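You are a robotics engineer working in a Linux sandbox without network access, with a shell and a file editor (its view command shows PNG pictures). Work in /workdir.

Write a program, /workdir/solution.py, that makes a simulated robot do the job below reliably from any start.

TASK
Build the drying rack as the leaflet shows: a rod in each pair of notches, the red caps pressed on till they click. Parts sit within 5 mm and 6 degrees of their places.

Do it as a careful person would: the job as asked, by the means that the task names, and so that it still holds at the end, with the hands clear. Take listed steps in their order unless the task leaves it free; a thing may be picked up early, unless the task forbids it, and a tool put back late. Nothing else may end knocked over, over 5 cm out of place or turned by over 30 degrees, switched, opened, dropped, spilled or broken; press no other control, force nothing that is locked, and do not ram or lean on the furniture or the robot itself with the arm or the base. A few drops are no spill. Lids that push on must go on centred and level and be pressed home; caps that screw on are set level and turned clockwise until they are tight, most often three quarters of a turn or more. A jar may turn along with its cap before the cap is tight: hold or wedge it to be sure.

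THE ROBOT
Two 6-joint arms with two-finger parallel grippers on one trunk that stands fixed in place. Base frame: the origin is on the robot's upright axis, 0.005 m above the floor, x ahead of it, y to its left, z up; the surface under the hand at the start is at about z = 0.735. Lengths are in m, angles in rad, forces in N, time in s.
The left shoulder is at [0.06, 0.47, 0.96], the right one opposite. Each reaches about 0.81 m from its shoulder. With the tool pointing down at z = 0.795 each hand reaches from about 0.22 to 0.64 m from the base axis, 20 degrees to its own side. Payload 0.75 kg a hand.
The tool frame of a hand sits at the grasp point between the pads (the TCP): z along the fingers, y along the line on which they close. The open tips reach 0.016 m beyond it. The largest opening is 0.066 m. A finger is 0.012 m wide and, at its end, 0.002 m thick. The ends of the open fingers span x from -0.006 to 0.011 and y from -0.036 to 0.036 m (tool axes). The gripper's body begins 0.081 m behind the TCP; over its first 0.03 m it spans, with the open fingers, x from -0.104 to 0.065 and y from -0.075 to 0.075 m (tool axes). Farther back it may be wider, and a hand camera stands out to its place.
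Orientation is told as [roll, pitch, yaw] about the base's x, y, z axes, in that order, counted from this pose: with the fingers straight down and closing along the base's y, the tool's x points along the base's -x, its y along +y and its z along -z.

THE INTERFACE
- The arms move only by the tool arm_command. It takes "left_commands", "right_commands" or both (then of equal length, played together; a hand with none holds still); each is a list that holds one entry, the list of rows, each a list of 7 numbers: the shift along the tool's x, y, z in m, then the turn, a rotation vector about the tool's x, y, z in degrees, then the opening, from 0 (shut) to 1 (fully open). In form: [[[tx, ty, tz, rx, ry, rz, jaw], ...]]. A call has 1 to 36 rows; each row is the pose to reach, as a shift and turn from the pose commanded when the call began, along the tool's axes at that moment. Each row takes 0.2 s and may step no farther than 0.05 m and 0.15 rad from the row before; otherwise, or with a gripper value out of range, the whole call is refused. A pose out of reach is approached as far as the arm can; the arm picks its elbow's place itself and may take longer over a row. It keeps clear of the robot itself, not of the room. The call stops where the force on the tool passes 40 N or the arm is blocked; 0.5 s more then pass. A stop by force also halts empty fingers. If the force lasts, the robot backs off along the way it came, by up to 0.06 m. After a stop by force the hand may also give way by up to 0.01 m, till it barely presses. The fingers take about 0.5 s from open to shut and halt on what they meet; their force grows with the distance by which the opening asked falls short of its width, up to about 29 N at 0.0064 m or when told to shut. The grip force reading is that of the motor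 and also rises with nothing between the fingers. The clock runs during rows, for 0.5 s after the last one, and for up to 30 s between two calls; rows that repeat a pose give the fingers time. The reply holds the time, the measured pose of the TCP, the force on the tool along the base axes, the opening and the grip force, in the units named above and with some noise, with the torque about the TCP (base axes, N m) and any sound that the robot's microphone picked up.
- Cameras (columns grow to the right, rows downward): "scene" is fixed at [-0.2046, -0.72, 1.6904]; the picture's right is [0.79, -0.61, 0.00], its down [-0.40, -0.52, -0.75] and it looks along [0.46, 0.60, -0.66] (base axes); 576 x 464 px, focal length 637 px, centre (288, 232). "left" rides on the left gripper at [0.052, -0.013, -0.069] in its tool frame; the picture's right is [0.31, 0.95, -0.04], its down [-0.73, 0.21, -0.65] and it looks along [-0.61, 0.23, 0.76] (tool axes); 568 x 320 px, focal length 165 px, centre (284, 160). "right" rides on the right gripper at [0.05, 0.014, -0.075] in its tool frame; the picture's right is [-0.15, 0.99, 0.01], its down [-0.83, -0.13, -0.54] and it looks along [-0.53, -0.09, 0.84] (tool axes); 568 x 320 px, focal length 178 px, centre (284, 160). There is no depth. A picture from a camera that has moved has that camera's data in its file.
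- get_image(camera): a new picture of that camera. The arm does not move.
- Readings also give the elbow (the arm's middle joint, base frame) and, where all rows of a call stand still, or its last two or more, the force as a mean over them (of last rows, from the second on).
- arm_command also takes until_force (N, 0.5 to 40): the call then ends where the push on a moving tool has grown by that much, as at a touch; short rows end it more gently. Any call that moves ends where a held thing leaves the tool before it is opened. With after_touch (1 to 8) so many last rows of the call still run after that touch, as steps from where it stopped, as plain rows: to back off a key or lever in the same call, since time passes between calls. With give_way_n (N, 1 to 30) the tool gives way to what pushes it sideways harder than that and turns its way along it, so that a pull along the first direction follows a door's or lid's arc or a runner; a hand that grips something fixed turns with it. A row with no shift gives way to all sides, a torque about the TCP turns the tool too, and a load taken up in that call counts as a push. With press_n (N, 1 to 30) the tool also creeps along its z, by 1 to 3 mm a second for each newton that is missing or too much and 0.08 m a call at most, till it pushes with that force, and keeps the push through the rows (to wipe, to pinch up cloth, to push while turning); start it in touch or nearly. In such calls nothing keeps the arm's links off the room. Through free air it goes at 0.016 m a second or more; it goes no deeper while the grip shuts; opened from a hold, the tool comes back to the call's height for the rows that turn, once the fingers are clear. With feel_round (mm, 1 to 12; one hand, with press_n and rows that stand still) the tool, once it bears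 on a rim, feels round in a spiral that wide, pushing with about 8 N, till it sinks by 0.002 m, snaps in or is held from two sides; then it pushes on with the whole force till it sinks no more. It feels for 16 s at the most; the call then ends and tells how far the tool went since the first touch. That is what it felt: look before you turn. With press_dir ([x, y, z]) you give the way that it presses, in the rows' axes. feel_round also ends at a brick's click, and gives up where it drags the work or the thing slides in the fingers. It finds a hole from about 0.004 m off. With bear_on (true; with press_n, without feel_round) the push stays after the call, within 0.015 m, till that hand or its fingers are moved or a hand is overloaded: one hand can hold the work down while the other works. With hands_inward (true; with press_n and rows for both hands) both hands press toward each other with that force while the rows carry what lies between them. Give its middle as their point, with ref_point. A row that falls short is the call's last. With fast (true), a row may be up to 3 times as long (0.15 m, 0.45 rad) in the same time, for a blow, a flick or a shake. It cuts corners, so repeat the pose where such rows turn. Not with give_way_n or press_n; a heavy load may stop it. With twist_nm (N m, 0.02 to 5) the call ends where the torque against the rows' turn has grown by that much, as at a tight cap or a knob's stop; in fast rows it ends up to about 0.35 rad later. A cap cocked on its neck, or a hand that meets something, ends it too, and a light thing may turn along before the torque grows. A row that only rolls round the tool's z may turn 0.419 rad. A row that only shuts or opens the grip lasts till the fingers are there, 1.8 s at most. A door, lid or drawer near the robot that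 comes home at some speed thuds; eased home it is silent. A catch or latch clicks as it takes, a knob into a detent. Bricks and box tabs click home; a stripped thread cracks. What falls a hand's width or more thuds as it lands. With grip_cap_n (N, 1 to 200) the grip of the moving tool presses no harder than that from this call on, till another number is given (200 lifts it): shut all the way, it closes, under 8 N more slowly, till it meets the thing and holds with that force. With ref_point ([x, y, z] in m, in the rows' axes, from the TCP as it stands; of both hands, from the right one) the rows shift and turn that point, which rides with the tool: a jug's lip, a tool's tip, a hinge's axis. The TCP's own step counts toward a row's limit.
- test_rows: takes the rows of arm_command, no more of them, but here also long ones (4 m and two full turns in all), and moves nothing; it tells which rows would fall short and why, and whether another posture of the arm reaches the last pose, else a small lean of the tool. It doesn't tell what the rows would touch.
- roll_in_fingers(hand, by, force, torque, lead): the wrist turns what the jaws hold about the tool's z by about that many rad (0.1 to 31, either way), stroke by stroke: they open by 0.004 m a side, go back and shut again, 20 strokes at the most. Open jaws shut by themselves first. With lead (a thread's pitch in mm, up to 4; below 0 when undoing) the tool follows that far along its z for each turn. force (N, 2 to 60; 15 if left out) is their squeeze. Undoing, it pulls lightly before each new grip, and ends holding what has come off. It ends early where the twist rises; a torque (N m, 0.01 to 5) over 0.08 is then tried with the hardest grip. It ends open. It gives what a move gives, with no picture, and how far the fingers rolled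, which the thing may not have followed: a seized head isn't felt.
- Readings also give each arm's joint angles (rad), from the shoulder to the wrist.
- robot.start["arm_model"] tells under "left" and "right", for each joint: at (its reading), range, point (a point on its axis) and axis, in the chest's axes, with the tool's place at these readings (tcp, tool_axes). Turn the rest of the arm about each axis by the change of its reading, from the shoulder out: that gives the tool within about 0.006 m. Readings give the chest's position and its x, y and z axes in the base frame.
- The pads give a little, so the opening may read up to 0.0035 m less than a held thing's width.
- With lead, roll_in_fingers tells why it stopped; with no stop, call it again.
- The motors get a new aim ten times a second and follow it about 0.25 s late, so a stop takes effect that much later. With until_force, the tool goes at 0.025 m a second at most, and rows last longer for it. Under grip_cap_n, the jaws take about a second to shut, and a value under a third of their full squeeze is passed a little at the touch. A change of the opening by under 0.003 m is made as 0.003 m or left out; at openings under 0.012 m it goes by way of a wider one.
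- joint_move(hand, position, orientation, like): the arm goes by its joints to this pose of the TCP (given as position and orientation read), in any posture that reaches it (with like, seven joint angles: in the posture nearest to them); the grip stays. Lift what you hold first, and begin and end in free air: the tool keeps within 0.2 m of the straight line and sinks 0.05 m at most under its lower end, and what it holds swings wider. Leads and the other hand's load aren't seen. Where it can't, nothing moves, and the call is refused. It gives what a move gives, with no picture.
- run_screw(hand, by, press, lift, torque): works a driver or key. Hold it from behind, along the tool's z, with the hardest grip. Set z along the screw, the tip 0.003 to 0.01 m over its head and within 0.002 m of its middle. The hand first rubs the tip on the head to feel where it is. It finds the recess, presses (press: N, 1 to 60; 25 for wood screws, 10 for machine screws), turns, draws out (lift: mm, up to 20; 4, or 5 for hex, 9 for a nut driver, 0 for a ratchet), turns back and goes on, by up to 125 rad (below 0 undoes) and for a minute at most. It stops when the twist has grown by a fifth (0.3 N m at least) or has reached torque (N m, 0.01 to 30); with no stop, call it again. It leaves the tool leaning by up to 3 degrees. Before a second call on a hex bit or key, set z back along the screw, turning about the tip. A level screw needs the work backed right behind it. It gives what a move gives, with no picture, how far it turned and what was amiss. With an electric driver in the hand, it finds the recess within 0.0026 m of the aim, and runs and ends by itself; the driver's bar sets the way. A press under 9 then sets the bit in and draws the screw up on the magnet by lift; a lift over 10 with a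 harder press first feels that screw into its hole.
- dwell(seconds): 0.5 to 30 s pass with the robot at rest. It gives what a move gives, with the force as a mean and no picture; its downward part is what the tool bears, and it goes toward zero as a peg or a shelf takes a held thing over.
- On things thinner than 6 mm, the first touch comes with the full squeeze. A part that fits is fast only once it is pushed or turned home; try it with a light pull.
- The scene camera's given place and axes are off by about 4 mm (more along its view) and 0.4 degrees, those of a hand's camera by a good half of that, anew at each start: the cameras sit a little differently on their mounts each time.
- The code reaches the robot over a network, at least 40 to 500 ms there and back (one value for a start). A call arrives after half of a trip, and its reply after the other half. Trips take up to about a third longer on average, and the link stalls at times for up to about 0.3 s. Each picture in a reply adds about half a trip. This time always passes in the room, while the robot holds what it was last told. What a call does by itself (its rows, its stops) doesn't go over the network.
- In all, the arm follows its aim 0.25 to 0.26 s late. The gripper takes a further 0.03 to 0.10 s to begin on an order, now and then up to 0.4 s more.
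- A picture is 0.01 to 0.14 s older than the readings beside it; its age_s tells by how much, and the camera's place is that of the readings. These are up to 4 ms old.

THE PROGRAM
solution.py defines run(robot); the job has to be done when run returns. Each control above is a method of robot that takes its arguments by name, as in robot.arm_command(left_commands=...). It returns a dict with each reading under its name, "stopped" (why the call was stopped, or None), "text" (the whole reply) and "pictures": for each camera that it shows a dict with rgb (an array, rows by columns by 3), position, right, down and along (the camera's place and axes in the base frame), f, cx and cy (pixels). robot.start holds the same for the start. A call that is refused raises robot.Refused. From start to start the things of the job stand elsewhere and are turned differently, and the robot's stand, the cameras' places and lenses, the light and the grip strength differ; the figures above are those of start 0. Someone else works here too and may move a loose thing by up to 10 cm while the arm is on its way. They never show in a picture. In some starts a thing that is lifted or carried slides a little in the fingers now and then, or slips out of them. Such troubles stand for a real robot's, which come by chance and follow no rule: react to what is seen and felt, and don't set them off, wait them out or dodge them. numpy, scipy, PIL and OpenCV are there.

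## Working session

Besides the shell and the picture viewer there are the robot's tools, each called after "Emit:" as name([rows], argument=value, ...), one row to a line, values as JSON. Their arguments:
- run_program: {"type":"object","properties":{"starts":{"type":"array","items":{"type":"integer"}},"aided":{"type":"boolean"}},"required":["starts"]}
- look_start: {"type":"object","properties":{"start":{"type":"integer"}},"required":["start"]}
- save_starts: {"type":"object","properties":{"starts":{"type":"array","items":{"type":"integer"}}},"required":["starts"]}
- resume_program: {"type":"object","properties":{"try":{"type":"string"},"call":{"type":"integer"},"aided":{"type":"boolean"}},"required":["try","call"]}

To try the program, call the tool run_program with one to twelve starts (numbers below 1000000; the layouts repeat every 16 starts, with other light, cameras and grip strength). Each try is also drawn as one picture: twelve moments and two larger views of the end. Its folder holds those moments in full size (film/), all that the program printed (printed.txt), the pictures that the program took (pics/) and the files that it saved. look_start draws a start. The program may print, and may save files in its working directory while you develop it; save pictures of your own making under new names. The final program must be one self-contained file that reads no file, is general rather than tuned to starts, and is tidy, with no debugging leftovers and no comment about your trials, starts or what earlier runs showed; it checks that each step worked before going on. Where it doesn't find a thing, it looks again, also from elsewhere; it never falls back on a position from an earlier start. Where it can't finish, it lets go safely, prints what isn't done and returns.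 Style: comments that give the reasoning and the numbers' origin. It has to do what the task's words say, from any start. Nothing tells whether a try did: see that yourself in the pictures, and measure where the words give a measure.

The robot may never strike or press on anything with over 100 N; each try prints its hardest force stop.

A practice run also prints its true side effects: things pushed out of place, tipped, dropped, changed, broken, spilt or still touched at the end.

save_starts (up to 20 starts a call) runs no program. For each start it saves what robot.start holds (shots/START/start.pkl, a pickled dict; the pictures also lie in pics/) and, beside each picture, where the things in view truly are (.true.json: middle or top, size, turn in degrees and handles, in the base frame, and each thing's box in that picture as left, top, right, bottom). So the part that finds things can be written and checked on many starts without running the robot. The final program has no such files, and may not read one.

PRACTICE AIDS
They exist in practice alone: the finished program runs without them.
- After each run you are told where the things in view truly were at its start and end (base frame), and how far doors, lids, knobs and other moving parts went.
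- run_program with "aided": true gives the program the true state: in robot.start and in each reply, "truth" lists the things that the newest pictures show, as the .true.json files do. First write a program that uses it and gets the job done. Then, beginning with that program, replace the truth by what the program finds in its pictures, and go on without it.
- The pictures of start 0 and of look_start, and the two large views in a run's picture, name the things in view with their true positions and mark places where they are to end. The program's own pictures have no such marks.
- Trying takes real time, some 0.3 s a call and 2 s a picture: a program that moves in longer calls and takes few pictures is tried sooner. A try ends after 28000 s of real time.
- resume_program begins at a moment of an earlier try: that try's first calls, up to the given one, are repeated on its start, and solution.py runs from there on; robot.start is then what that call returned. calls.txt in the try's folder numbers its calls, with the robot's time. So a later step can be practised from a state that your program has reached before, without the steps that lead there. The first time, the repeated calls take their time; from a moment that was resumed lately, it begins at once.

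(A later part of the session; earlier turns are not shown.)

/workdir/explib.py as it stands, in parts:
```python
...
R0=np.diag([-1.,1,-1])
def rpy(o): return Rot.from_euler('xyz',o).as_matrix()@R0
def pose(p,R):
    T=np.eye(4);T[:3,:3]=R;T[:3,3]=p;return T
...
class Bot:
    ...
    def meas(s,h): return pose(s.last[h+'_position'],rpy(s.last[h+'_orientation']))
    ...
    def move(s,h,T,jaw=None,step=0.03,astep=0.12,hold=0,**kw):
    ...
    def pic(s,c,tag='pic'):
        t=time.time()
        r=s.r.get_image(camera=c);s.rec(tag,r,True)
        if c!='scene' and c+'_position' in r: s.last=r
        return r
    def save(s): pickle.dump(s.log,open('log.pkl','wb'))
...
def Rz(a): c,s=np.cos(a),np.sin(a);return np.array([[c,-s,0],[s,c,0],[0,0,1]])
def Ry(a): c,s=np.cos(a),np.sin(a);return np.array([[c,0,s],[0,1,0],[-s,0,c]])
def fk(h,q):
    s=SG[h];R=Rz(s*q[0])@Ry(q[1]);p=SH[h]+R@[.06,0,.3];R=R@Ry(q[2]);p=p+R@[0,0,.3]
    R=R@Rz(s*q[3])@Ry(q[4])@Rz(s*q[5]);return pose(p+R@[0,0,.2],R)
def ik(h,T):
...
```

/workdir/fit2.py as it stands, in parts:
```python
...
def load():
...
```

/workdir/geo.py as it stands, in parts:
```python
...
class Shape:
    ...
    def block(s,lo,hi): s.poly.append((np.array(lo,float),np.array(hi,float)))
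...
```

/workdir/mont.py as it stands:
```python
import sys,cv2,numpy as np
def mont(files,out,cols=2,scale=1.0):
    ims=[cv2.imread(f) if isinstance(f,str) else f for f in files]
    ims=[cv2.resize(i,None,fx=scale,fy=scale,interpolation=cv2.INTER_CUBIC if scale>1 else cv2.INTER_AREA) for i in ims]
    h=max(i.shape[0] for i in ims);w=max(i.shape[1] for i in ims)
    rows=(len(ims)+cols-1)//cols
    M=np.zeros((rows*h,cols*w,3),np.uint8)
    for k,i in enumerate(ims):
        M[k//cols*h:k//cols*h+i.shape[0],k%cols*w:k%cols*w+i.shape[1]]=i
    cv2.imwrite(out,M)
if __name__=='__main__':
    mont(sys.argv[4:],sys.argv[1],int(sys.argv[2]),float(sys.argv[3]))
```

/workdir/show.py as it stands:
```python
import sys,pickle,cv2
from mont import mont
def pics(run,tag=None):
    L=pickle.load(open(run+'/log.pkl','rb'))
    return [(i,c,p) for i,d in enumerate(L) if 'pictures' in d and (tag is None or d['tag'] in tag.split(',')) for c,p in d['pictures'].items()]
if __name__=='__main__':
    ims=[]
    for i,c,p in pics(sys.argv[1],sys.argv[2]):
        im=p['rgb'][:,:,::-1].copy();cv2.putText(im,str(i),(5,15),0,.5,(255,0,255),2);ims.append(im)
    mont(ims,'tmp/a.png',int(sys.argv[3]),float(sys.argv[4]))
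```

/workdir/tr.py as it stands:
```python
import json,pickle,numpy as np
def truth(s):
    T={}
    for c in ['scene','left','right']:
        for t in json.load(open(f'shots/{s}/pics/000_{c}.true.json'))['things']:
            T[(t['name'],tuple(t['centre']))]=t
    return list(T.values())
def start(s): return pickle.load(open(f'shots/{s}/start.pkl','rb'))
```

```bash
cd /workdir; cat > fit5.py <<'E'
from fit2 import *
import explib as X
np.set_printoptions(precision=2)
P,objs,g=pickle.load(open('tmp/fit3.pkl','rb'))
def skew(v): return np.cross(np.eye(3),v)
for h in('right','left'):
  rows=pickle.load(open(f'tmp/rows_{h}.pkl','rb'));Q=[p for p in P if p['cam']==h]
  for use in(['tool'],['off','tool'],['off','tool','world'],['off','tool','world','grav'],['off','tool','world','grav','fric'],['off','tool','world','grav','sgn'],['off','tool','world','grav','gain']):
    A=[];y=[];Wt=[]
    for (q,T,e,J,M),p in zip(rows,Q):
        R=T[:3,:3];tau=J.T@np.r_[p['rd'][h+'_wrist_force'],p['rd'][h+'_moment']]
        Jw=J[:3]+np.cross(J[3:].T,-.12*R[:,2]).T
        B=dict(off=J*DEG,tool=np.block([[R*MM*3,0*R],[0*R,R*DEG]]),world=np.c_[np.eye(6)[:,:3]*MM,np.r_[np.cross(EZ,T[:3,3]-[.48,-.1,0]),EZ]*DEG*.3,np.r_[T[:3,3]-[.48,-.1,.75],0,0,0]*.003],grav=(J*Jw[2])[:,1:5]*DEG*[2,3,5,5],fric=J*tau*DEG*.3,sgn=J*np.sign(tau)*DEG*.3,gain=J*(q-[.5,.3,1.5,0,1,0])*.01)
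        A.append(np.hstack([B[u] for u in use]));y.append(e)
        S=np.linalg.inv(p['H']);G=np.eye(6);G[:3,3:]=-skew(T[:3,3]-p['C'][:3,3]);S=G@S@G.T+np.diag([.3e-3**2]*3+[(.07*DEG)**2]*3)
        Wt.append(np.linalg.cholesky(np.linalg.inv(S)).T)
    A=np.array(A);y=np.array(y);Wt=np.array(Wt);a=(Wt@A).reshape(-1,A.shape[2]);b=(Wt@y[...,None]).ravel()
    x=np.linalg.solve(a.T@a+np.eye(A.shape[2]),a.T@b);r=y-A@x
    print(h,use,'chi %.2f'%np.std(b-a@x),'rms',r[:,:3].std(0)*1e3,r[:,3:].std(0)/DEG,'\n    ',x)
E
python3 fit5.py
```

```text
right ['tool'] chi 11.19 rms [2.53 3.25 1.59] [0.9  0.82 0.61] 
     [-0.26  0.43 -0.93 -0.15 -0.3   1.58]
right ['off', 'tool'] chi 3.47 rms [1.13 2.04 1.34] [0.14 0.14 0.09] 
     [ 0.46 -0.8   1.23 -0.2  -2.28  1.02 -0.24  0.3  -0.51 -0.11  0.12  1.05]
right ['off', 'tool', 'world'] chi 0.87 rms [0.44 0.41 0.45] [0.08 0.1  0.05] 
     [ 0.6  -0.19  0.16 -0.23 -2.04  0.83 -0.54  0.49  0.2  -0.05  0.23  1.06 -4.49 -3.35  0.19 -1.1   1.07]
right ['off', 'tool', 'world', 'grav'] chi 0.83 rms [0.42 0.4  0.46] [0.08 0.1  0.04] 
     [ 0.6  -0.09  0.23 -0.23 -2.03  0.83 -0.55  0.49  0.29 -0.05  0.24  1.06 -4.76 -3.59  0.62 -1.11  0.82  0.06  0.18 -0.56 -0.26]
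right ['off', 'tool', 'world', 'grav', 'fric'] chi 0.81 rms [0.42 0.39 0.45] [0.07 0.09 0.04] 
     [ 0.59 -0.09  0.32 -0.22 -2.03  0.83 -0.56  0.5   0.27 -0.06  0.23  1.04 -4.68 -3.52  0.54 -1.11  0.87  0.07  0.27 -0.58 -0.32 -0.05  0.02  0.05  0.03  0.07  0.12]
right ['off', 'tool', 'world', 'grav', 'sgn'] chi 0.81 rms [0.41 0.39 0.44] [0.07 0.09 0.05] 
     [ 0.59 -0.09  0.36 -0.22 -2.03  0.83 -0.56  0.5   0.26 -0.06  0.23  1.05 -4.68 -3.52  0.54 -1.1   0.86  0.07  0.31 -0.57 -0.28  0.01  0.03  0.05 -0.01  0.03  0.01]
right ['off', 'tool', 'world', 'grav', 'gain'] chi 0.81 rms [0.42 0.35 0.46] [0.07 0.1  0.05] 
     [ 0.59  0.36  0.1  -0.22 -2.07  0.82 -0.54  0.48  0.26 -0.06  0.23  1.05 -4.35 -3.2   0.52 -1.15  1.18  0.64 -0.12 -0.41 -0.17 -0.04  0.43 -0.13 -0.04  0.04 -0.02]
left ['tool'] chi 5.79 rms [2.14 1.54 1.31] [0.49 0.52 0.38] 
     [ 0.48 -1.8  -1.14  0.25 -0.21  2.09]
left ['off', 'tool'] chi 1.97 rms [0.99 1.68 0.77] [0.25 0.19 0.07] 
     [-0.03 -0.47  0.28  0.9  -0.41 -1.23  0.26 -1.39 -0.29 -0.18  0.02  1.23]
left ['off', 'tool', 'world'] chi 1.03 rms [0.8  0.92 0.39] [0.23 0.19 0.06] 
     [-0.03 -0.06 -0.38  0.89 -0.31 -1.36  0.11 -1.31 -0.39 -0.12  0.11  1.39 -1.44  1.45 -1.19  1.08  1.07]
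left ['off', 'tool', 'world', 'grav'] chi 0.99 rms [0.77 0.9  0.44] [0.23 0.18 0.07] 
     [-0.05 -0.29 -0.51  0.93 -0.34 -1.37  0.14 -1.32 -0.2  -0.11  0.09  1.41 -1.23  1.16 -0.95  1.1   1.22 -0.13 -0.29 -0.47 -0.14]
left ['off', 'tool', 'world', 'grav', 'fric'] chi 0.94 rms [0.77 0.85 0.4 ] [0.24 0.18 0.07] 
     [-0.05 -0.3  -0.39  0.93 -0.36 -1.37  0.15 -1.32 -0.17 -0.12  0.1   1.41 -1.16  1.07 -1.03  1.09  1.29 -0.12 -0.17 -0.29 -0.41 -0.07 -0.13  0.14  0.33 -0.01  0.09]
left ['off', 'tool', 'world', 'grav', 'sgn'] chi 0.96 rms [0.77 0.86 0.43] [0.23 0.18 0.06] 
     [-0.05 -0.29 -0.47  0.93 -0.35 -1.37  0.14 -1.32 -0.19 -0.11  0.09  1.42 -1.16  1.06 -1.05  1.11  1.32 -0.11 -0.26 -0.4  -0.32 -0.   -0.01  0.09  0.01 -0.02  0.04]
left ['off', 'tool', 'world', 'grav', 'gain'] chi 0.91 rms [0.65 0.85 0.46] [0.24 0.18 0.07] 
     [-0.07 -0.21 -0.17  0.94 -0.43 -1.39  0.15 -1.29 -0.19 -0.08  0.08  1.43 -0.59  0.29 -1.25  1.12  1.64  0.15 -0.23 -0.47  0.07  0.1  -0.25 -0.52  0.01 -0.28  0.03]
```

```bash
cd /workdir
cat > exp3.py <<'E'
def run(robot):
    b=Bot(robot);rng=np.random.default_rng(0)
    np.set_printoptions(precision=2,suppress=True,linewidth=200)
    def go(h,T,**kw):
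        q0,q1=ik(h,b.cmd[h]),ik(h,T)
        if q0 is not None and abs(q0-q1).max()>1.5: b.move(h,fk(h,(q0+q1)/2))
        b.move(h,T,hold=1,**kw)
    b.move('left',P(.35,.40,1.0))
    h='right'
    for T in (P(.5,-.2,.9,0,-25,0),P(.35,-.4,.85)):
        go(h,T);q0=ik(h,T)
        for a in list(np.arange(0,2.1,.25))+list(np.arange(1.75,-2.1,-.25))+[-1.5,-1,-.5,0,0]:
            r=b.move(h,fk(h,q0+np.radians(a)*np.array([1,1,-1,1,1,1])))
            print('Q',a,np.degrees(ik(h,b.meas(h))-q0))
    # gripper close-ups
    go('right',P(.35,-.05,.93))
    go('left',pose([.35,.075,.97],Rz(-np.pi/2)@Ry(-1.4)@R0));
    for w in(0,45,90,135,180):
        b.move('right',P(.35,-.05,.93,0,0,-w+90),jaw=.3);b.pic('left','grip')
    b.move('right',P(.35,-.02,.95,0,0,-90),jaw=.3);b.pic('left','grip')
    b.move('right',P(.35,-.02,.95,0,0,0),jaw=.3);b.pic('left','grip')
    b.move('right',P(.35,-.1,.95,0,0,0),jaw=1)
    go('left',P(.35,.40,1.0))
    C=np.array([0.481,-0.098,0.77])
    a=np.radians(-97);u=np.array([np.cos(a),np.sin(a)]);v=np.array([-u[1],u[0]]);k=.307/.29
    S=C[:2]+k*(.125*u-.082*v)+[.001,-.006]
    go('right',P(*S,.85,0,0,90),jaw=.8);b.pic('right','sock')
    b.move('right',P(*S,.783,0,0,90));b.pic('right','sock')
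    b.move('right',b.cmd['right'],jaw=0,hold=3);b.pic('right','sock')
    for i in range(1,5): b.move('right',P(S[0]+.025*i,S[1],.783,0,0,90+3*i),step=.01);b.pic('right','sock')
    b.move('right',b.cmd['right'],jaw=.8,hold=3)
    b.move('right',P(S[0]+.1,S[1],.89,0,0,100))
    # rail by its end
    b.move('right',P(.3365,-.48,.85,0,0,88),jaw=.6)
    b.move('right',P(.3345,-.48,.772,0,0,89));b.pic('right','rail')
    b.move('right',b.cmd['right'],jaw=0,hold=3);b.pic('right','rail')
    b.move('right',P(.3345,-.48,.85,0,0,89));b.pic('right','rail')
    b.move('right',P(.4,-.4,.9,0,0,20));b.pic('right','rail')
    print(robot.dwell(seconds=10)['text']);b.pic('right','rail')
    b.move('right',P(.3345,-.48,.85,0,0,89));b.pic('right','rail')
    print(b.move('right',P(.3345,-.48,.75,0,0,89),until_force=5)['text']);b.pic('right','rail')
    b.move('right',b.cmd['right'],jaw=.6,hold=3)
    b.move('right',P(.3345,-.48,.85,0,0,89))
    b.save()
E
cat explib.py exp3.py > solution.py; python3 -c "
from tr import *;from explib import *
np.set_printoptions(precision=3,suppress=True)
for h in('left','right'):
  A=[]
  for s in list(range(20))+[29,35,45,1003]:
    d=start(s);R=rpy(d[h+'_orientation']);p=d['pictures'][h]
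    A.append(np.r_[R.T@(np.array(p['position'])-d[h+'_position']),R.T@p['right'],R.T@p['along'],p['f']])
  print(np.min(A,0),np.max(A,0),sep='\n')
"
```

```text
[  0.044  -0.017  -0.076   0.152   0.935  -0.065  -0.638   0.092   0.746
 146.6  ]
[  0.055  -0.006  -0.07    0.354   0.988   0.084  -0.486   0.233   0.852
 183.6  ]
[  0.043   0.007  -0.075  -0.368   0.93   -0.059  -0.649  -0.218   0.754
 147.1  ]
[  0.056   0.02   -0.069  -0.152   0.988   0.102  -0.497  -0.087   0.85
 183.1  ]
```

Emit:
run_program(starts=[3], aided=true)

```text
start 3: the program ran to its end; ended at 173 s after 117 calls; force stops 2, the hardest at 40 N; side effects: none; picture: runs/005_start3/film.png
truly, at the start (base frame, m): drying rack base middle [0.481, -0.098, 0.772], turned -97.0 degrees; wooden rack post middle [0.631, -0.426, 0.769], turned 174.0 degrees; wooden rack post middle [0.591, -0.422, 0.769], turned 174.0 degrees; wooden rack post middle [0.551, -0.417, 0.769], turned 174.0 degrees; wooden rack post middle [0.511, -0.413, 0.769], turned 174.0 degrees; teal notched rail middle [0.467, -0.405, 0.765], turned 174.0 degrees; teal notched rail middle [0.424, -0.4, 0.765], turned -6.0 degrees; wooden drying rod middle [0.536, 0.343, 0.768], turned 86.0 degrees; wooden drying rod middle [0.534, 0.309, 0.768], turned -94.0 degrees; wooden drying rod middle [0.532, 0.275, 0.768], turned -94.0 degrees; wooden drying rod middle [0.529, 0.241, 0.768], turned -94.0 degrees; yellow notched rail middle [0.337, -0.403, 0.765], turned 178.0 degrees; yellow notched rail middle [0.38, -0.404, 0.765], turned -4.0 degrees; wooden drying rod middle [0.527, 0.208, 0.768], turned -94.0 degrees; wooden drying rod middle [0.525, 0.174, 0.768], turned -94.0 degrees; wooden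 drying rod middle [0.522, 0.14, 0.768], turned -94.0 degrees
truly, at the end (base frame, m): drying rack base middle [0.508, -0.084, 0.772], turned -91.0 degrees; wooden rack post middle [0.631, -0.426, 0.769], turned 174.0 degrees; wooden rack post middle [0.591, -0.422, 0.769], turned 174.0 degrees; wooden rack post middle [0.551, -0.417, 0.769], turned 174.0 degrees; wooden rack post middle [0.511, -0.413, 0.769], turned 174.0 degrees; teal notched rail middle [0.467, -0.405, 0.765], turned 174.0 degrees; teal notched rail middle [0.424, -0.4, 0.765], turned -6.0 degrees; wooden drying rod middle [0.536, 0.343, 0.768], turned 86.0 degrees; wooden drying rod middle [0.534, 0.309, 0.768], turned -94.0 degrees; wooden drying rod middle [0.532, 0.275, 0.768], turned -94.0 degrees; wooden drying rod middle [0.529, 0.241, 0.768], turned -94.0 degrees; yellow notched rail middle [0.337, -0.403, 0.765], turned 178.0 degrees; yellow notched rail middle [0.38, -0.404, 0.765], turned -4.0 degrees; wooden drying rod middle [0.527, 0.208, 0.768], turned -94.0 degrees; wooden drying rod middle [0.525, 0.174, 0.768], turned -94.0 degrees; wooden drying rod middle [0.522, 0.14, 0.768], turned -94.0 degrees
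.0394 None
right t 139.9 wall 1.0 err mm [-72.7  17.8  29.7] deg [-2.5   4.19 -3.49] F [1.1, 0.3, 1.5] open 0.0394 None
right t 142.3 wall 1.3 err mm [-72.5  17.5  29. ] deg [-2.5   4.19 -3.49] F [1.2, -0.2, 0.7] open 0.0 None
right t 144.3 wall 1.0 err mm [-73.9  17.3  21.1] deg [-2.66  5.47 -3.76] F [0.0, -0.3, -1.9] open 0.0 None
right t 148.0 wall 2.2 err mm [-64.9  16.8  15.6] deg [-2.6   4.93 -3.22] F [-2.4, 0.3, -0.7] open 0.0 None
t: 159.4
left_position: [0.3466, 0.3994, 0.998]
left_orientation: [-0.019, 0.0, -0.002]
left_wrist_force: [0.2, -0.2, 0.3]
left_mean force: [0.06, 0.12, 0.12]
left_moment: [-0.01, 0.02, 0.0]
left_opening: 0.066
left_grip_force: 0.1
left_joint angles: [0.229, -0.19, 0.0, 1.99, 0.019, 1.339, 0.222]
left_elbow: [0.062, 0.4701, 1.2661]
right_position: [0.3354, -0.383, 0.9158]
right_orientation: [-0.014, 0.096, 0.292]
right_wrist_force: [-2.6, -0.1, -0.5]
right_mean force: [-2.06, -0.79, -0.55]
right_moment: [0.02, -0.09, -0.01]
right_opening: 0.0
right_grip_force: 23.4
right_joint angles: [0.314, -0.042, 0.0, 2.128, -0.014, 1.154, 0.028]
right_elbow: [0.1049, -0.4549, 1.262]
chest position: [0.0001, -0.0001, 0.96]
chest axes: [[1.0, 0.0, 0.0], [0.0, 1.0, 0.0], [0.0, 0.0, 1.0]]
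stops so far: 2, the hardest at 40 N
right t 163.1 wall 2.0 err mm [-69.5  22.2  25.9] deg [-2.55  5.23 -3.75] F [1.8, -0.2, -0.6] open 0.0 None
right t 168.4 wall 2.9 err mm [-73.7  18.4  30.3] deg [-2.31  4.41 -3.61] F [1.1, 0.2, 1.2] open 0.0 None
t: 168.4
left_position: [0.3466, 0.3994, 0.998]
left_orientation: [-0.019, 0.0, -0.002]
left_wrist_force: [0.9, 0.1, 0.7]
left_moment: [0.0, 0.02, 0.0]
left_opening: 0.066
left_grip_force: 0.2
left_joint angles: [0.229, -0.19, 0.0, 1.99, 0.019, 1.339, 0.222]
left_elbow: [0.062, 0.4701, 1.2661]
right_position: [0.2608, -0.4616, 0.7803]
right_orientation: [0.075, 0.044, 1.492]
right_wrist_force: [1.1, 0.2, 1.2]
right_moment: [0.02, 0.04, -0.04]
right_opening: 0.0
right_grip_force: 22.8
right_joint angles: [0.073, 0.108, 0.0, 2.602, -0.068, 0.513, -1.358]
right_elbow: [0.151, -0.4629, 1.2521]
right joints allow a turn about the tool's z of: [4.014, -1.222]
chest position: [0.0001, -0.0001, 0.96]
chest axes: [[1.0, 0.0, 0.0], [0.0, 1.0, 0.0], [0.0, 0.0, 1.0]]
stops so far: 2, the hardest at 40 N
right t 170.9 wall 1.3 err mm [-74.2  18.3  30.1] deg [-2.31  4.41 -3.61] F [0.7, 0.2, 0.8] open 0.0401 None
right t 172.6 wall 1.1 err mm [-73.4  18.6  21.2] deg [-2.53  5.75 -3.76] F [0.3, 0.8, -2.0] open 0.0401 None
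```

```bash
cd /workdir; f=runs/005_start3/printed.txt; paste <(grep ^Q $f | head -30) <(grep ^Q $f | tail -30); grep -E '^(right|left) t' $f | sed -n 75,86p | cut -c1-330; python3 show.py runs/005_start3 sock 4 .75
```

```text
Q 0.0 [ 0.33 -0.33  0.98 -0.58 -0.01  0.66]	Q 0.0 [ 0.04  0.28 -0.38 -0.04 -0.01  0.06]
Q 0.25 [ 0.34 -0.2   0.78 -0.48  0.16  0.68]	Q 0.25 [ 0.02  0.26 -0.35 -0.04 -0.02  0.05]
Q 0.5 [0.34 0.13 0.21 0.34 0.39 0.31]	Q 0.5 [ 0.39  0.32 -0.46  0.21  0.75  0.65]
Q 0.75 [ 0.51  0.55 -0.26  0.49  0.77  0.36]	Q 0.75 [ 0.54  0.3  -0.52  0.76  0.78  0.54]
Q 1.0 [ 0.86  0.78 -0.46  0.53  1.05  1.34]	Q 1.0 [ 0.97  0.65 -0.9   0.9   1.21  0.88]
Q 1.25 [ 1.13  1.14 -1.03  0.57  1.37  1.51]	Q 1.25 [ 1.34  0.85 -1.13  1.14  1.41  1.38]
Q 1.5 [ 1.29  1.41 -1.41  1.17  1.58  1.58]	Q 1.5 [ 1.49  1.03 -1.37  1.62  1.67  1.33]
Q 1.75 [ 1.58  1.75 -1.56  1.26  1.64  1.85]	Q 1.75 [ 1.64  1.24 -1.44  1.89  1.77  1.71]
Q 2.0 [ 1.85  2.   -1.75  1.27  1.83  2.  ]	Q 2.0 [ 1.8   1.42 -1.43  1.8   1.71  1.98]
Q 1.75 [ 1.84  1.99 -1.71  1.3   1.76  1.86]	Q 1.75 [ 1.86  1.42 -1.43  1.8   1.71  1.98]
Q 1.5 [ 1.52  2.03 -1.81  1.32  1.81  1.44]	Q 1.5 [ 1.45  1.44 -1.54  1.93  1.78  1.49]
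Q 1.25 [ 1.35  2.02 -1.79  1.1   1.92  1.48]	Q 1.25 [ 1.51  1.47 -1.56  1.37  1.59  1.63]
Q 1.0 [ 1.05  2.   -1.43  0.71  1.3   1.34]	Q 1.0 [ 1.32  1.39 -1.46  0.98  1.18  1.35]
Q 0.75 [ 0.7   1.88 -0.92  0.64  0.89  0.79]	Q 0.75 [ 0.98  1.41 -1.41  0.95  1.06  1.02]
Q 0.5 [ 0.51  1.8  -0.99  0.59  1.01  0.62]	Q 0.5 [ 0.72  1.41 -1.09  0.53  0.71  0.94]
Q 0.25 [ 0.2   1.5  -0.6   0.33  0.5   0.07]	Q 0.25 [ 0.44  1.04 -0.91  0.38  0.5   0.29]
Q 0.0 [-0.07  1.48 -0.59  0.24  0.4  -0.22]	Q 0.0 [ 0.24  1.05 -0.89  0.38  0.48  0.1 ]
Q -0.25 [-0.07  1.23 -0.44 -0.6   0.43  0.03]	Q -0.25 [-0.2   0.52 -0.42  0.05  0.07 -0.24]
Q -0.5 [-0.48  0.81  0.31 -0.64 -0.56 -0.32]	Q -0.5 [-0.5   0.02 -0.02 -0.09 -0.27 -0.96]
Q -0.75 [-0.79  0.62  0.26 -0.73 -0.47 -0.6 ]	Q -0.75 [-0.49 -0.03  0.13 -0.51 -0.42 -0.72]
Q -1.0 [-0.88  0.47  0.54 -1.35 -0.68 -0.78]	Q -1.0 [-0.91 -0.51  0.46 -0.47 -0.7  -1.1 ]
Q -1.25 [-1.21  0.19  0.58 -1.34 -0.65 -1.09]	Q -1.25 [-1.   -0.53  0.49 -0.96 -0.75 -1.26]
Q -1.5 [-1.52 -0.16  1.01 -1.34 -1.11 -1.81]	Q -1.5 [-1.41 -0.95  1.2  -1.17 -1.48 -1.39]
Q -1.75 [-1.58 -0.39  1.3  -1.61 -1.41 -1.59]	Q -1.75 [-1.49 -0.98  1.25 -1.58 -1.56 -1.7 ]
Q -2.0 [-1.75 -0.52  1.31 -2.07 -1.37 -1.95]	Q -2.0 [-1.82 -1.23  1.35 -1.71 -1.63 -1.94]
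Q -1.5 [-1.44 -0.53  1.35 -2.21 -1.42 -0.95]	Q -1.5 [-1.42 -1.22  1.31 -1.74 -1.58 -0.99]
Q -1 [-1.14 -0.51  1.33 -1.33 -1.14 -0.96]	Q -1 [-1.12 -1.25  1.26 -1.08 -1.19 -1.17]
Q -0.5 [-0.65 -0.52  0.65 -0.71 -0.6  -0.42]	Q -0.5 [-0.59 -1.15  1.04 -0.51 -0.74 -0.52]
Q 0 [ 0.12 -0.13  0.4  -0.94 -0.12  0.68]	Q 0 [ 0.02 -0.73  0.42 -0.13 -0.08  0.11]
Q 0 [ 0.14 -0.02  0.17 -0.52  0.11  0.43]	Q 0 [ 0.04 -0.66  0.32 -0.09  0.06  0.28]
left t 109.4 wall 1.4 err mm [-2.7  0.7 -5.6] deg [-0.34  0.97  0.36] F [-0.5, 0.6, -2.0] open 0.066 None
left t 112.9 wall 2.1 err mm [-3.4 -0.8 -2. ] deg [-1.09  0.   -0.29] F [-1.7, 0.7, -1.4] open 0.066 None
right t 115.3 wall 1.6 err mm [ 0.4 -0.2 -7.6] deg [-1.05  0.33 -0.19] F [2.7, 3.0, -0.8] open 0.066 None
right t 117.7 wall 1.5 err mm [ 1.5 -1.1 -5.3] deg [-0.92  0.57 -0.11] F [1.6, 1.7, -1.4] open 0.053 None
right t 119.8 wall 1.0 err mm [ 4.1 -0.4  5.6] deg [ 0.   -0.57  0.01] F [-0.1, -0.9, 0.7] open 0.053 None
right t 122.2 wall 1.8 err mm [ 1.  -0.1  3.2] deg [-0.23 -0.11 -0.1 ] F [-1.6, -0.1, 11.6] open 0.0265 None
right t 124.2 wall 2.1 err mm [-18.    2.1  -1.2] deg [-1.07  1.84 -0.08] F [-16.2, -6.8, 10.3] open 0.0269 None
right t 126.4 wall 2.8 err mm [-28.    3.5  -1. ] deg [-1.56  2.44 -0.8 ] F [1.5, -0.3, 4.6] open 0.0269 stopped in row 3 (right hand): the force on the tool passed its limit at 40 N (the readings are from after the stop); the commanded pose is now the measured one
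right t 128.4 wall 2.2 err mm [-45.3   4.4  -0.2] deg [-2.49  4.16 -2.07] F [-14.3, -7.6, 8.1] open 0.0275 None
right t 130.5 wall 2.1 err mm [-59.6   5.6   0.3] deg [-2.94  4.88 -3.2 ] F [-0.6, -1.0, 4.9] open 0.0275 stopped in row 3 (right hand): the force on the tool passed its limit at 40 N (the readings are from after the stop); the commanded pose is now the measured one
right t 133.8 wall 3.1 err mm [-62.6   6.1   1.1] deg [-3.1   5.43 -3.1 ] F [-4.3, -1.1, 5.1] open 0.0517 None
right t 135.4 wall 1.5 err mm [-57.1   9.8  -7.9] deg [-3.98  6.18 -3.29] F [0.0, 0.6, -1.5] open 0.0524 None
```

View /workdir/tmp/a.png

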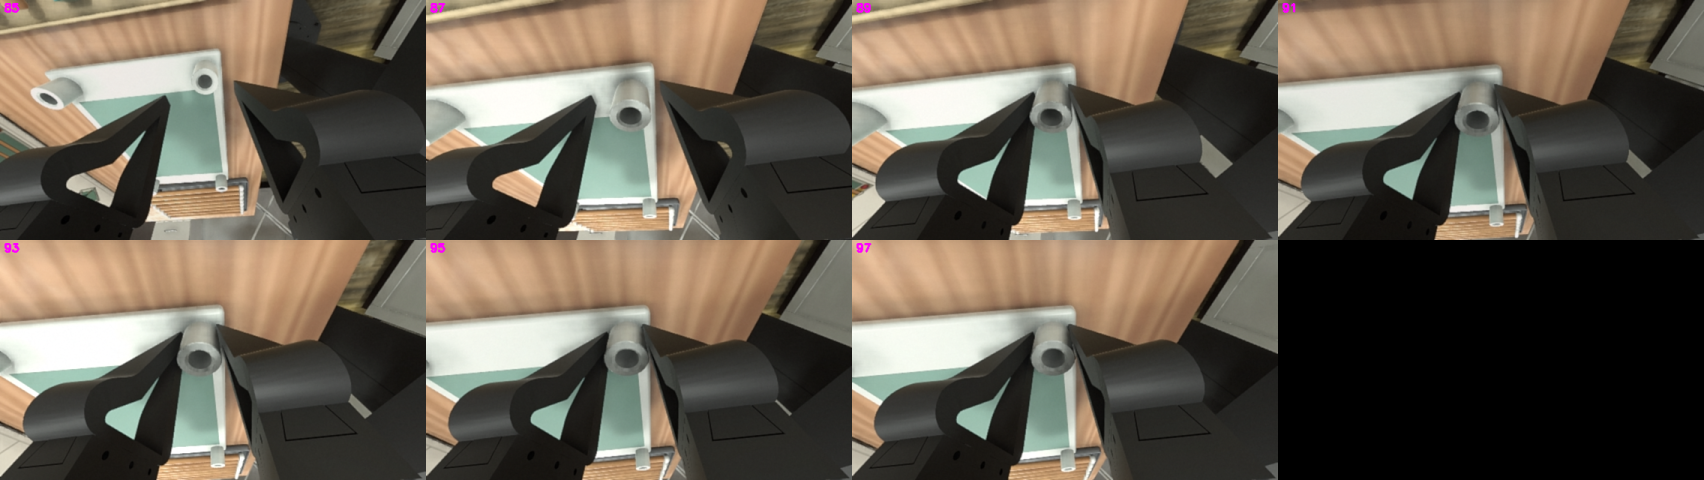

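```bash
cd /workdir; cat > exp4.py <<'E'
def run(robot):
    b=Bot(robot);rng=np.random.default_rng(0)
    np.set_printoptions(precision=2,suppress=True,linewidth=200)
    h='right';T=P(.5,-.25,.9,0,-25,0)
    out=open('out.txt','w')
    def rep(tag,T=T):
        M=b.meas(h);print(tag,np.round((M[:3,3]-T[:3,3])*1e3,1),np.round(np.degrees(Rot.from_matrix(M[:3,:3]@T[:3,:3].T).as_rotvec()),2),'q',np.degrees(ik(h,M)-ik(h,T)),file=out)
    def rows(Ts,**kw):
        R=[]
        for U in Ts:
            D=np.linalg.inv(b.cmd[h])@U;R.append([float(v) for v in np.round(np.r_[D[:3,3],np.degrees(Rot.from_matrix(D[:3,:3]).as_rotvec()),1],7)])
        b.last=robot.arm_command(right_commands=[R],**kw);b.cmd[h]=Ts[-1].copy()
    b.move(h,T);rep('arrive')
    for i in range(6): rows([T]);rep('zero1')
    for i in range(2): b.last=robot.dwell(seconds=1);rep('dwell')
    for i in range(1,9):
        U=T.copy();U[1,3]+=i*1e-4;rows([U]);rep('y+.1')
    for i in range(1,9):
        U=T.copy();U[1,3]+=i*1e-3;rows([U,U,U]);rep('y+1')
    rows([T]);q0=ik(h,T)
    for i in range(12):
        q=ik(h,b.cmd[h])+.7*(q0-ik(h,b.meas(h)));rows([fk(h,q)]);rep('servo')
    for i in range(6):
        s=rng.choice([-1,1],6)*np.radians([.5,1.5,1.2,.6,.8,.5])
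        rows([fk(h,q0+s*a) for a in(1.5,1.5,-1,-1,.7,.7,-.5,-.5,.3,.3,0)]);rep('dither')
    for i in range(1,9):
        U=T.copy();U[2,3]-=i*4e-3;rows([U],until_force=10);rep('down4')
    for i in range(1,6):
        Ts=[]
        for j in range(1,9): U=b.cmd[h].copy();U[2,3]-=j*5e-4;Ts.append(U)
        rows(Ts);rep('down8x.5')
    out.close()
E
cat explib.py exp4.py > solution.py
```

```text
(no output)
```

Emit:
run_program(starts=[3,20], aided=true)

```text
start 3: the program crashed; ended at 53 s after 41 calls; force stops 0; side effects: none; picture: runs/006_start3/film.png
truly, at the start (base frame, m): drying rack base middle [0.481, -0.098, 0.772], turned -97.0 degrees; wooden rack post middle [0.631, -0.426, 0.769], turned 174.0 degrees; wooden rack post middle [0.591, -0.422, 0.769], turned 174.0 degrees; wooden rack post middle [0.551, -0.417, 0.769], turned 174.0 degrees; wooden rack post middle [0.511, -0.413, 0.769], turned 174.0 degrees; teal notched rail middle [0.467, -0.405, 0.765], turned 174.0 degrees; teal notched rail middle [0.424, -0.4, 0.765], turned -6.0 degrees; wooden drying rod middle [0.536, 0.343, 0.768], turned 86.0 degrees; wooden drying rod middle [0.534, 0.309, 0.768], turned -94.0 degrees; wooden drying rod middle [0.532, 0.275, 0.768], turned -94.0 degrees; wooden drying rod middle [0.529, 0.241, 0.768], turned -94.0 degrees; yellow notched rail middle [0.337, -0.403, 0.765], turned 178.0 degrees; yellow notched rail middle [0.38, -0.404, 0.765], turned -4.0 degrees; wooden drying rod middle [0.527, 0.208, 0.768], turned -94.0 degrees; wooden drying rod middle [0.525, 0.174, 0.768], turned -94.0 degrees; wooden drying rod middle [0.522, 0.14, 0.768], turned -94.0 degrees
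truly, at the end (base frame, m): drying rack base middle [0.481, -0.098, 0.772], turned -97.0 degrees; wooden rack post middle [0.631, -0.426, 0.769], turned 174.0 degrees; wooden rack post middle [0.591, -0.422, 0.769], turned 174.0 degrees; wooden rack post middle [0.551, -0.417, 0.769], turned 174.0 degrees; wooden rack post middle [0.511, -0.413, 0.769], turned 174.0 degrees; teal notched rail middle [0.467, -0.405, 0.765], turned 174.0 degrees; teal notched rail middle [0.424, -0.4, 0.765], turned -6.0 degrees; wooden drying rod middle [0.536, 0.343, 0.768], turned 86.0 degrees; wooden drying rod middle [0.534, 0.309, 0.768], turned -94.0 degrees; wooden drying rod middle [0.532, 0.275, 0.768], turned -94.0 degrees; wooden drying rod middle [0.529, 0.241, 0.768], turned -94.0 degrees; yellow notched rail middle [0.337, -0.403, 0.765], turned 178.0 degrees; yellow notched rail middle [0.38, -0.404, 0.765], turned -4.0 degrees; wooden drying rod middle [0.527, 0.208, 0.768], turned -94.0 degrees; wooden drying rod middle [0.525, 0.174, 0.768], turned -94.0 degrees; wooden drying rod middle [0.522, 0.14, 0.768], turned -94.0 degrees
right t 2.1 wall 1.2 err mm [-0.9 -4.4  0.4] deg [-0.31  0.48 -0.03] F [-2.2, -1.5, 0.6] open 0.066 None
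Traceback (most recent call last):
  File "solution.py", line 76, in run
    rows([fk(h,q0+s*a) for a in(1.5,1.5,-1,-1,.7,.7,-.5,-.5,.3,.3,0)]);rep('dither')
    ~~~~^^^^^^^^^^^^^^^^^^^^^^^^^^^^^^^^^^^^^^^^^^^^^^^^^^^^^^^^^^^^^^
  File "solution.py", line 63, in rows
    b.last=robot.arm_command(right_commands=[R],**kw);b.cmd[h]=Ts[-1].copy()
           ~~~~~~~~~~~~~~~~~^^^^^^^^^^^^^^^^^^^^^^^^^
Refused: row 3 steps farther than a row can; nothing moved

start 20: the program crashed; ended at 53 s after 41 calls; force stops 0; side effects: none; picture: runs/006_start20/film.png
truly, at the start (base frame, m): drying rack base middle [0.518, -0.002, 0.76], turned -105.0 degrees; wooden rack post middle [0.607, -0.307, 0.758], turned 171.0 degrees; wooden rack post middle [0.57, -0.301, 0.758], turned 171.0 degrees; wooden rack post middle [0.533, -0.295, 0.758], turned 171.0 degrees; wooden rack post middle [0.496, -0.29, 0.758], turned 171.0 degrees; teal notched rail middle [0.415, -0.274, 0.754], turned 171.0 degrees; teal notched rail middle [0.336, -0.262, 0.754], turned -9.0 degrees; wooden drying rod middle [0.615, 0.435, 0.757], turned 78.0 degrees; wooden drying rod middle [0.608, 0.405, 0.757], turned -102.0 degrees; wooden drying rod middle [0.601, 0.374, 0.757], turned -102.0 degrees; wooden drying rod middle [0.594, 0.343, 0.757], turned -102.0 degrees; yellow notched rail middle [0.455, -0.28, 0.754], turned 171.0 degrees; yellow notched rail middle [0.375, -0.268, 0.754], turned 174.0 degrees; wooden drying rod middle [0.588, 0.312, 0.757], turned -102.0 degrees; wooden drying rod middle [0.581, 0.282, 0.757], turned -102.0 degrees; wooden drying rod middle [0.574, 0.251, 0.757], turned -102.0 degrees
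truly, at the end (base frame, m): drying rack base middle [0.518, -0.002, 0.76], turned -105.0 degrees; wooden rack post middle [0.607, -0.307, 0.758], turned 171.0 degrees; wooden rack post middle [0.57, -0.301, 0.758], turned 171.0 degrees; wooden rack post middle [0.533, -0.295, 0.758], turned 171.0 degrees; wooden rack post middle [0.496, -0.29, 0.758], turned 171.0 degrees; teal notched rail middle [0.415, -0.274, 0.754], turned 171.0 degrees; teal notched rail middle [0.336, -0.262, 0.754], turned -9.0 degrees; wooden drying rod middle [0.615, 0.435, 0.757], turned 78.0 degrees; wooden drying rod middle [0.608, 0.405, 0.757], turned -102.0 degrees; wooden drying rod middle [0.601, 0.374, 0.757], turned -102.0 degrees; wooden drying rod middle [0.594, 0.343, 0.757], turned -102.0 degrees; yellow notched rail middle [0.455, -0.28, 0.754], turned 171.0 degrees; yellow notched rail middle [0.375, -0.268, 0.754], turned 174.0 degrees; wooden drying rod middle [0.588, 0.312, 0.757], turned -102.0 degrees; wooden drying rod middle [0.581, 0.282, 0.757], turned -102.0 degrees; wooden drying rod middle [0.574, 0.251, 0.757], turned -102.0 degrees
right t 2.1 wall 1.2 err mm [0.  1.3 5.2] deg [ 0.52 -0.1   0.07] F [0.2, -0.4, 0.0] open 0.066 None
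Traceback (most recent call last):
  File "solution.py", line 76, in run
    rows([fk(h,q0+s*a) for a in(1.5,1.5,-1,-1,.7,.7,-.5,-.5,.3,.3,0)]);rep('dither')
    ~~~~^^^^^^^^^^^^^^^^^^^^^^^^^^^^^^^^^^^^^^^^^^^^^^^^^^^^^^^^^^^^^^
  File "solution.py", line 63, in rows
    b.last=robot.arm_command(right_commands=[R],**kw);b.cmd[h]=Ts[-1].copy()
           ~~~~~~~~~~~~~~~~~^^^^^^^^^^^^^^^^^^^^^^^^^
Refused: row 3 steps farther than a row can; nothing moved
```

```bash
cd /workdir; ls runs; paste $(ls -d runs/*_start3 | tail -1)/out.txt <(cut -dq -f1 $(ls -d runs/*_start20 | tail -1)/out.txt | cut -d' ' -f2-)
```

```text
002_start3
004_start3
005_start3
006_start20
006_start3
arrive [-0.9 -4.4  0.4] [-0.31  0.48 -0.03] q [-0.44 -0.3   0.24  0.39  0.48 -0.81]	[0.  1.3 5.2] [ 0.52 -0.1   0.07] 
zero1 [ 0.4 -4.1  0.7] [-0.26  0.19  0.05] q [-0.46 -0.24  0.16  0.21  0.22 -0.75]	[0.7 1.2 5.2] [ 0.57 -0.27  0.15] 
zero1 [ 0.4 -4.1  0.7] [-0.26  0.19  0.05] q [-0.46 -0.24  0.16  0.21  0.22 -0.75]	[0.7 1.2 5.2] [ 0.57 -0.27  0.15] 
zero1 [ 0.4 -4.1  0.7] [-0.26  0.19  0.05] q [-0.46 -0.24  0.16  0.21  0.22 -0.75]	[0.7 1.2 5.2] [ 0.57 -0.27  0.15] 
zero1 [ 0.4 -4.1  0.7] [-0.26  0.19  0.05] q [-0.46 -0.24  0.16  0.21  0.22 -0.75]	[0.7 1.2 5.1] [ 0.57 -0.27  0.15] 
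zero1 [ 0.4 -4.1  0.7] [-0.26  0.19  0.05] q [-0.46 -0.24  0.16  0.21  0.22 -0.75]	[0.7 1.2 5.1] [ 0.57 -0.27  0.15] 
zero1 [ 0.4 -4.1  0.7] [-0.26  0.19  0.05] q [-0.46 -0.24  0.16  0.21  0.22 -0.75]	[0.7 1.2 5.1] [ 0.57 -0.27  0.15] 
dwell [ 0.4 -4.1  0.7] [-0.26  0.19  0.05] q [-0.46 -0.24  0.16  0.21  0.22 -0.75]	[0.7 1.2 5.1] [ 0.57 -0.27  0.15] 
dwell [ 0.4 -4.1  0.7] [-0.26  0.19  0.05] q [-0.46 -0.24  0.16  0.21  0.22 -0.75]	[0.7 1.2 5.1] [ 0.57 -0.27  0.15] 
y+.1 [ 0.4 -4.1  0.7] [-0.26  0.19 -0.01] q [-0.45 -0.23  0.15  0.18  0.24 -0.67]	[0.7 1.2 5.1] [ 0.57 -0.27  0.15] 
y+.1 [ 0.1 -2.4  0.5] [-0.21  0.13  0.02] q [-0.24 -0.14  0.07  0.08  0.21 -0.4 ]	[0.7 1.2 5.1] [ 0.57 -0.27  0.15] 
y+.1 [ 0.1 -2.4  0.5] [-0.21  0.13  0.02] q [-0.24 -0.14  0.07  0.08  0.21 -0.4 ]	[0.7 1.2 5.1] [ 0.57 -0.27  0.15] 
y+.1 [ 0.1 -2.5 -0.4] [-0.26  0.19  0.05] q [-0.26 -0.04  0.09  0.06  0.16 -0.42]	[0.5 1.3 3.9] [ 0.47 -0.21  0.22] 
y+.1 [ 0.1 -2.4 -0.4] [-0.26  0.19 -0.01] q [-0.23 -0.03  0.07  0.03  0.19 -0.33]	[0.5 1.3 3.9] [ 0.47 -0.21  0.22] 
y+.1 [ 0.1 -2.4 -0.4] [-0.26  0.19 -0.01] q [-0.23 -0.03  0.07  0.03  0.19 -0.33]	[0.4 1.2 3.5] [ 0.47 -0.1   0.1 ] 
y+.1 [-0.4 -1.4 -0.2] [-0.21  0.19  0.02] q [-0.1  -0.04  0.05  0.05  0.22 -0.23]	[0.4 1.2 3.1] [ 0.47 -0.1   0.1 ] 
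y+.1 [-0.4 -1.4 -0.2] [-0.21  0.19  0.02] q [-0.1  -0.04  0.05  0.05  0.22 -0.23]	[0.4 1.2 3.1] [ 0.47 -0.1   0.1 ] 
y+1 [-0.4 -1.5 -0.3] [-0.21  0.19  0.02] q [-0.12 -0.04  0.08  0.04  0.2  -0.24]	[0.5 1.1 3.1] [ 0.47 -0.1  -0.01] 
y+1 [-0.4 -1.5 -0.2] [-0.21  0.13  0.02] q [-0.1  -0.07  0.11 -0.03  0.15 -0.17]	[0.  1.9 3.3] [ 0.47 -0.1  -0.01] 
y+1 [-1.2  0.  -0.2] [-0.21  0.13  0.02] q [ 0.13 -0.05  0.09 -0.13  0.23  0.11]	[-0.6  2.5  1.9] [0.36 0.02 0.05] 
y+1 [-0.6  1.2 -0.3] [-0.1   0.08  0.01] q [ 0.2   0.1  -0.12 -0.1   0.19  0.2 ]	[-0.9  3.2  1.6] [0.36 0.02 0.05] 
y+1 [-0.8  1.5 -0.4] [-0.1   0.02  0.07] q [ 0.25  0.08 -0.05 -0.18  0.1   0.27]	[-0.9  3.2  1.6] [0.36 0.02 0.05] 
y+1 [-1.3  3.  -1. ] [-0.1   0.08  0.07] q [ 0.45  0.21 -0.15 -0.22  0.17  0.49]	[-1.8  4.   0.8] [0.26 0.19 0.01] 
y+1 [-1.4  3.5 -1. ] [-0.1   0.08  0.07] q [ 0.52  0.24 -0.19 -0.24  0.21  0.56]	[-1.7  4.8  0.7] [0.26 0.19 0.01] 
y+1 [-0.7  4.8 -1.1] [-0.1   0.02  0.07] q [ 0.63  0.45 -0.48 -0.32  0.27  0.7 ]	[-2.3  5.1  0.7] [ 0.16  0.31 -0.04] 
servo [ 0.6  0.2 -2.6] [-0.26  0.19  0.22] q [-0.01  0.44 -0.19 -0.05  0.   -0.23]	[ 0.1  0.5 -0.1] [-0.    0.19  0.11] 
servo [-0.4  0.3 -3. ] [-0.21  0.36  0.02] q [ 0.05  0.41 -0.11  0.05  0.12 -0.03]	[ 0.   0.1 -0.7] [ 0.21  0.08 -0.3 ] 
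servo [-0.8  0.1 -2.6] [-0.21  0.36  0.02] q [ 0.06  0.3  -0.02  0.05  0.14 -0.03]	[ 0.5  0.  -1. ] [-0.1  -0.21 -0.05] 
servo [-0.7  0.1 -2.3] [-0.21  0.36  0.02] q [ 0.05  0.28 -0.07  0.08  0.2  -0.07]	[ 0.2 -0.2 -1.1] [-0.1  -0.1  -0.05] 
servo [ 0.2 -0.6  0.4] [ 0.1  -0.04 -0.07] q [-0.1  -0.09  0.07  0.09 -0.08 -0.06]	[-0.3 -1.  -1.2] [-0.21  0.08 -0.21] 
servo [ 0.5 -0.3  0.5] [ 0.16 -0.1  -0.04] q [-0.1  -0.07  0.03  0.09 -0.15 -0.06]	[-1.7  0.3 -2.1] [-0.    0.48  0.4 ] 
servo [ 0.5 -0.3  0.6] [ 0.16 -0.1  -0.04] q [-0.1  -0.08  0.02  0.1  -0.13 -0.07]	[-1.6  0.3 -2.1] [0.1  0.48 0.11] 
servo [-0.3 -1.1 -0.1] [-0.1   0.19 -0.16] q [-0.08 -0.02 -0.01  0.07  0.25 -0.03]	[-1.3 -1.  -2. ] [-0.26  0.42  0.17] 
servo [-0.4 -1.  -0.1] [-0.1   0.19 -0.16] q [-0.07 -0.02 -0.    0.06  0.25 -0.01]	[-0.9 -1.2 -1.8] [-0.16  0.19 -0.24] 
servo [-1.4  0.4  0.1] [ 0.    0.19 -0.11] q [ 0.12 -0.1   0.07  0.1   0.23  0.13]	[-0.8 -1.1 -1.6] [-0.26  0.19 -0.12] 
servo [1.2 1.1 0.9] [ 0.   -0.5   0.34] q [ 0.09 -0.01 -0.01 -0.4  -0.41  0.07]	[ 0.1 -0.1 -1. ] [-0.   -0.1  -0.29] 
servo [-0.5  0.8  0.4] [-0.   -0.1  -0.11] q [ 0.17 -0.05  0.02 -0.22  0.04  0.42]	[ 0.1  0.2 -0.5] [-0.1  -0.1  -0.05] 
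dither [-1.2 -0.1 -4.8] [-0.37  0.48  0.18] q [ 0.07  0.48  0.13 -0.04 -0.03 -0.08]	[-1.6 -1.2 -1.6] [ 0.26  0.36 -0.28] 
dither [-0.1 -1.5 -5.8] [-0.47  0.42 -0.33] q [-0.03  0.68  0.05 -0.42  0.    0.55]	[-0.2 -1.3 -4. ] [ 0.26  0.53 -0.22] 
```

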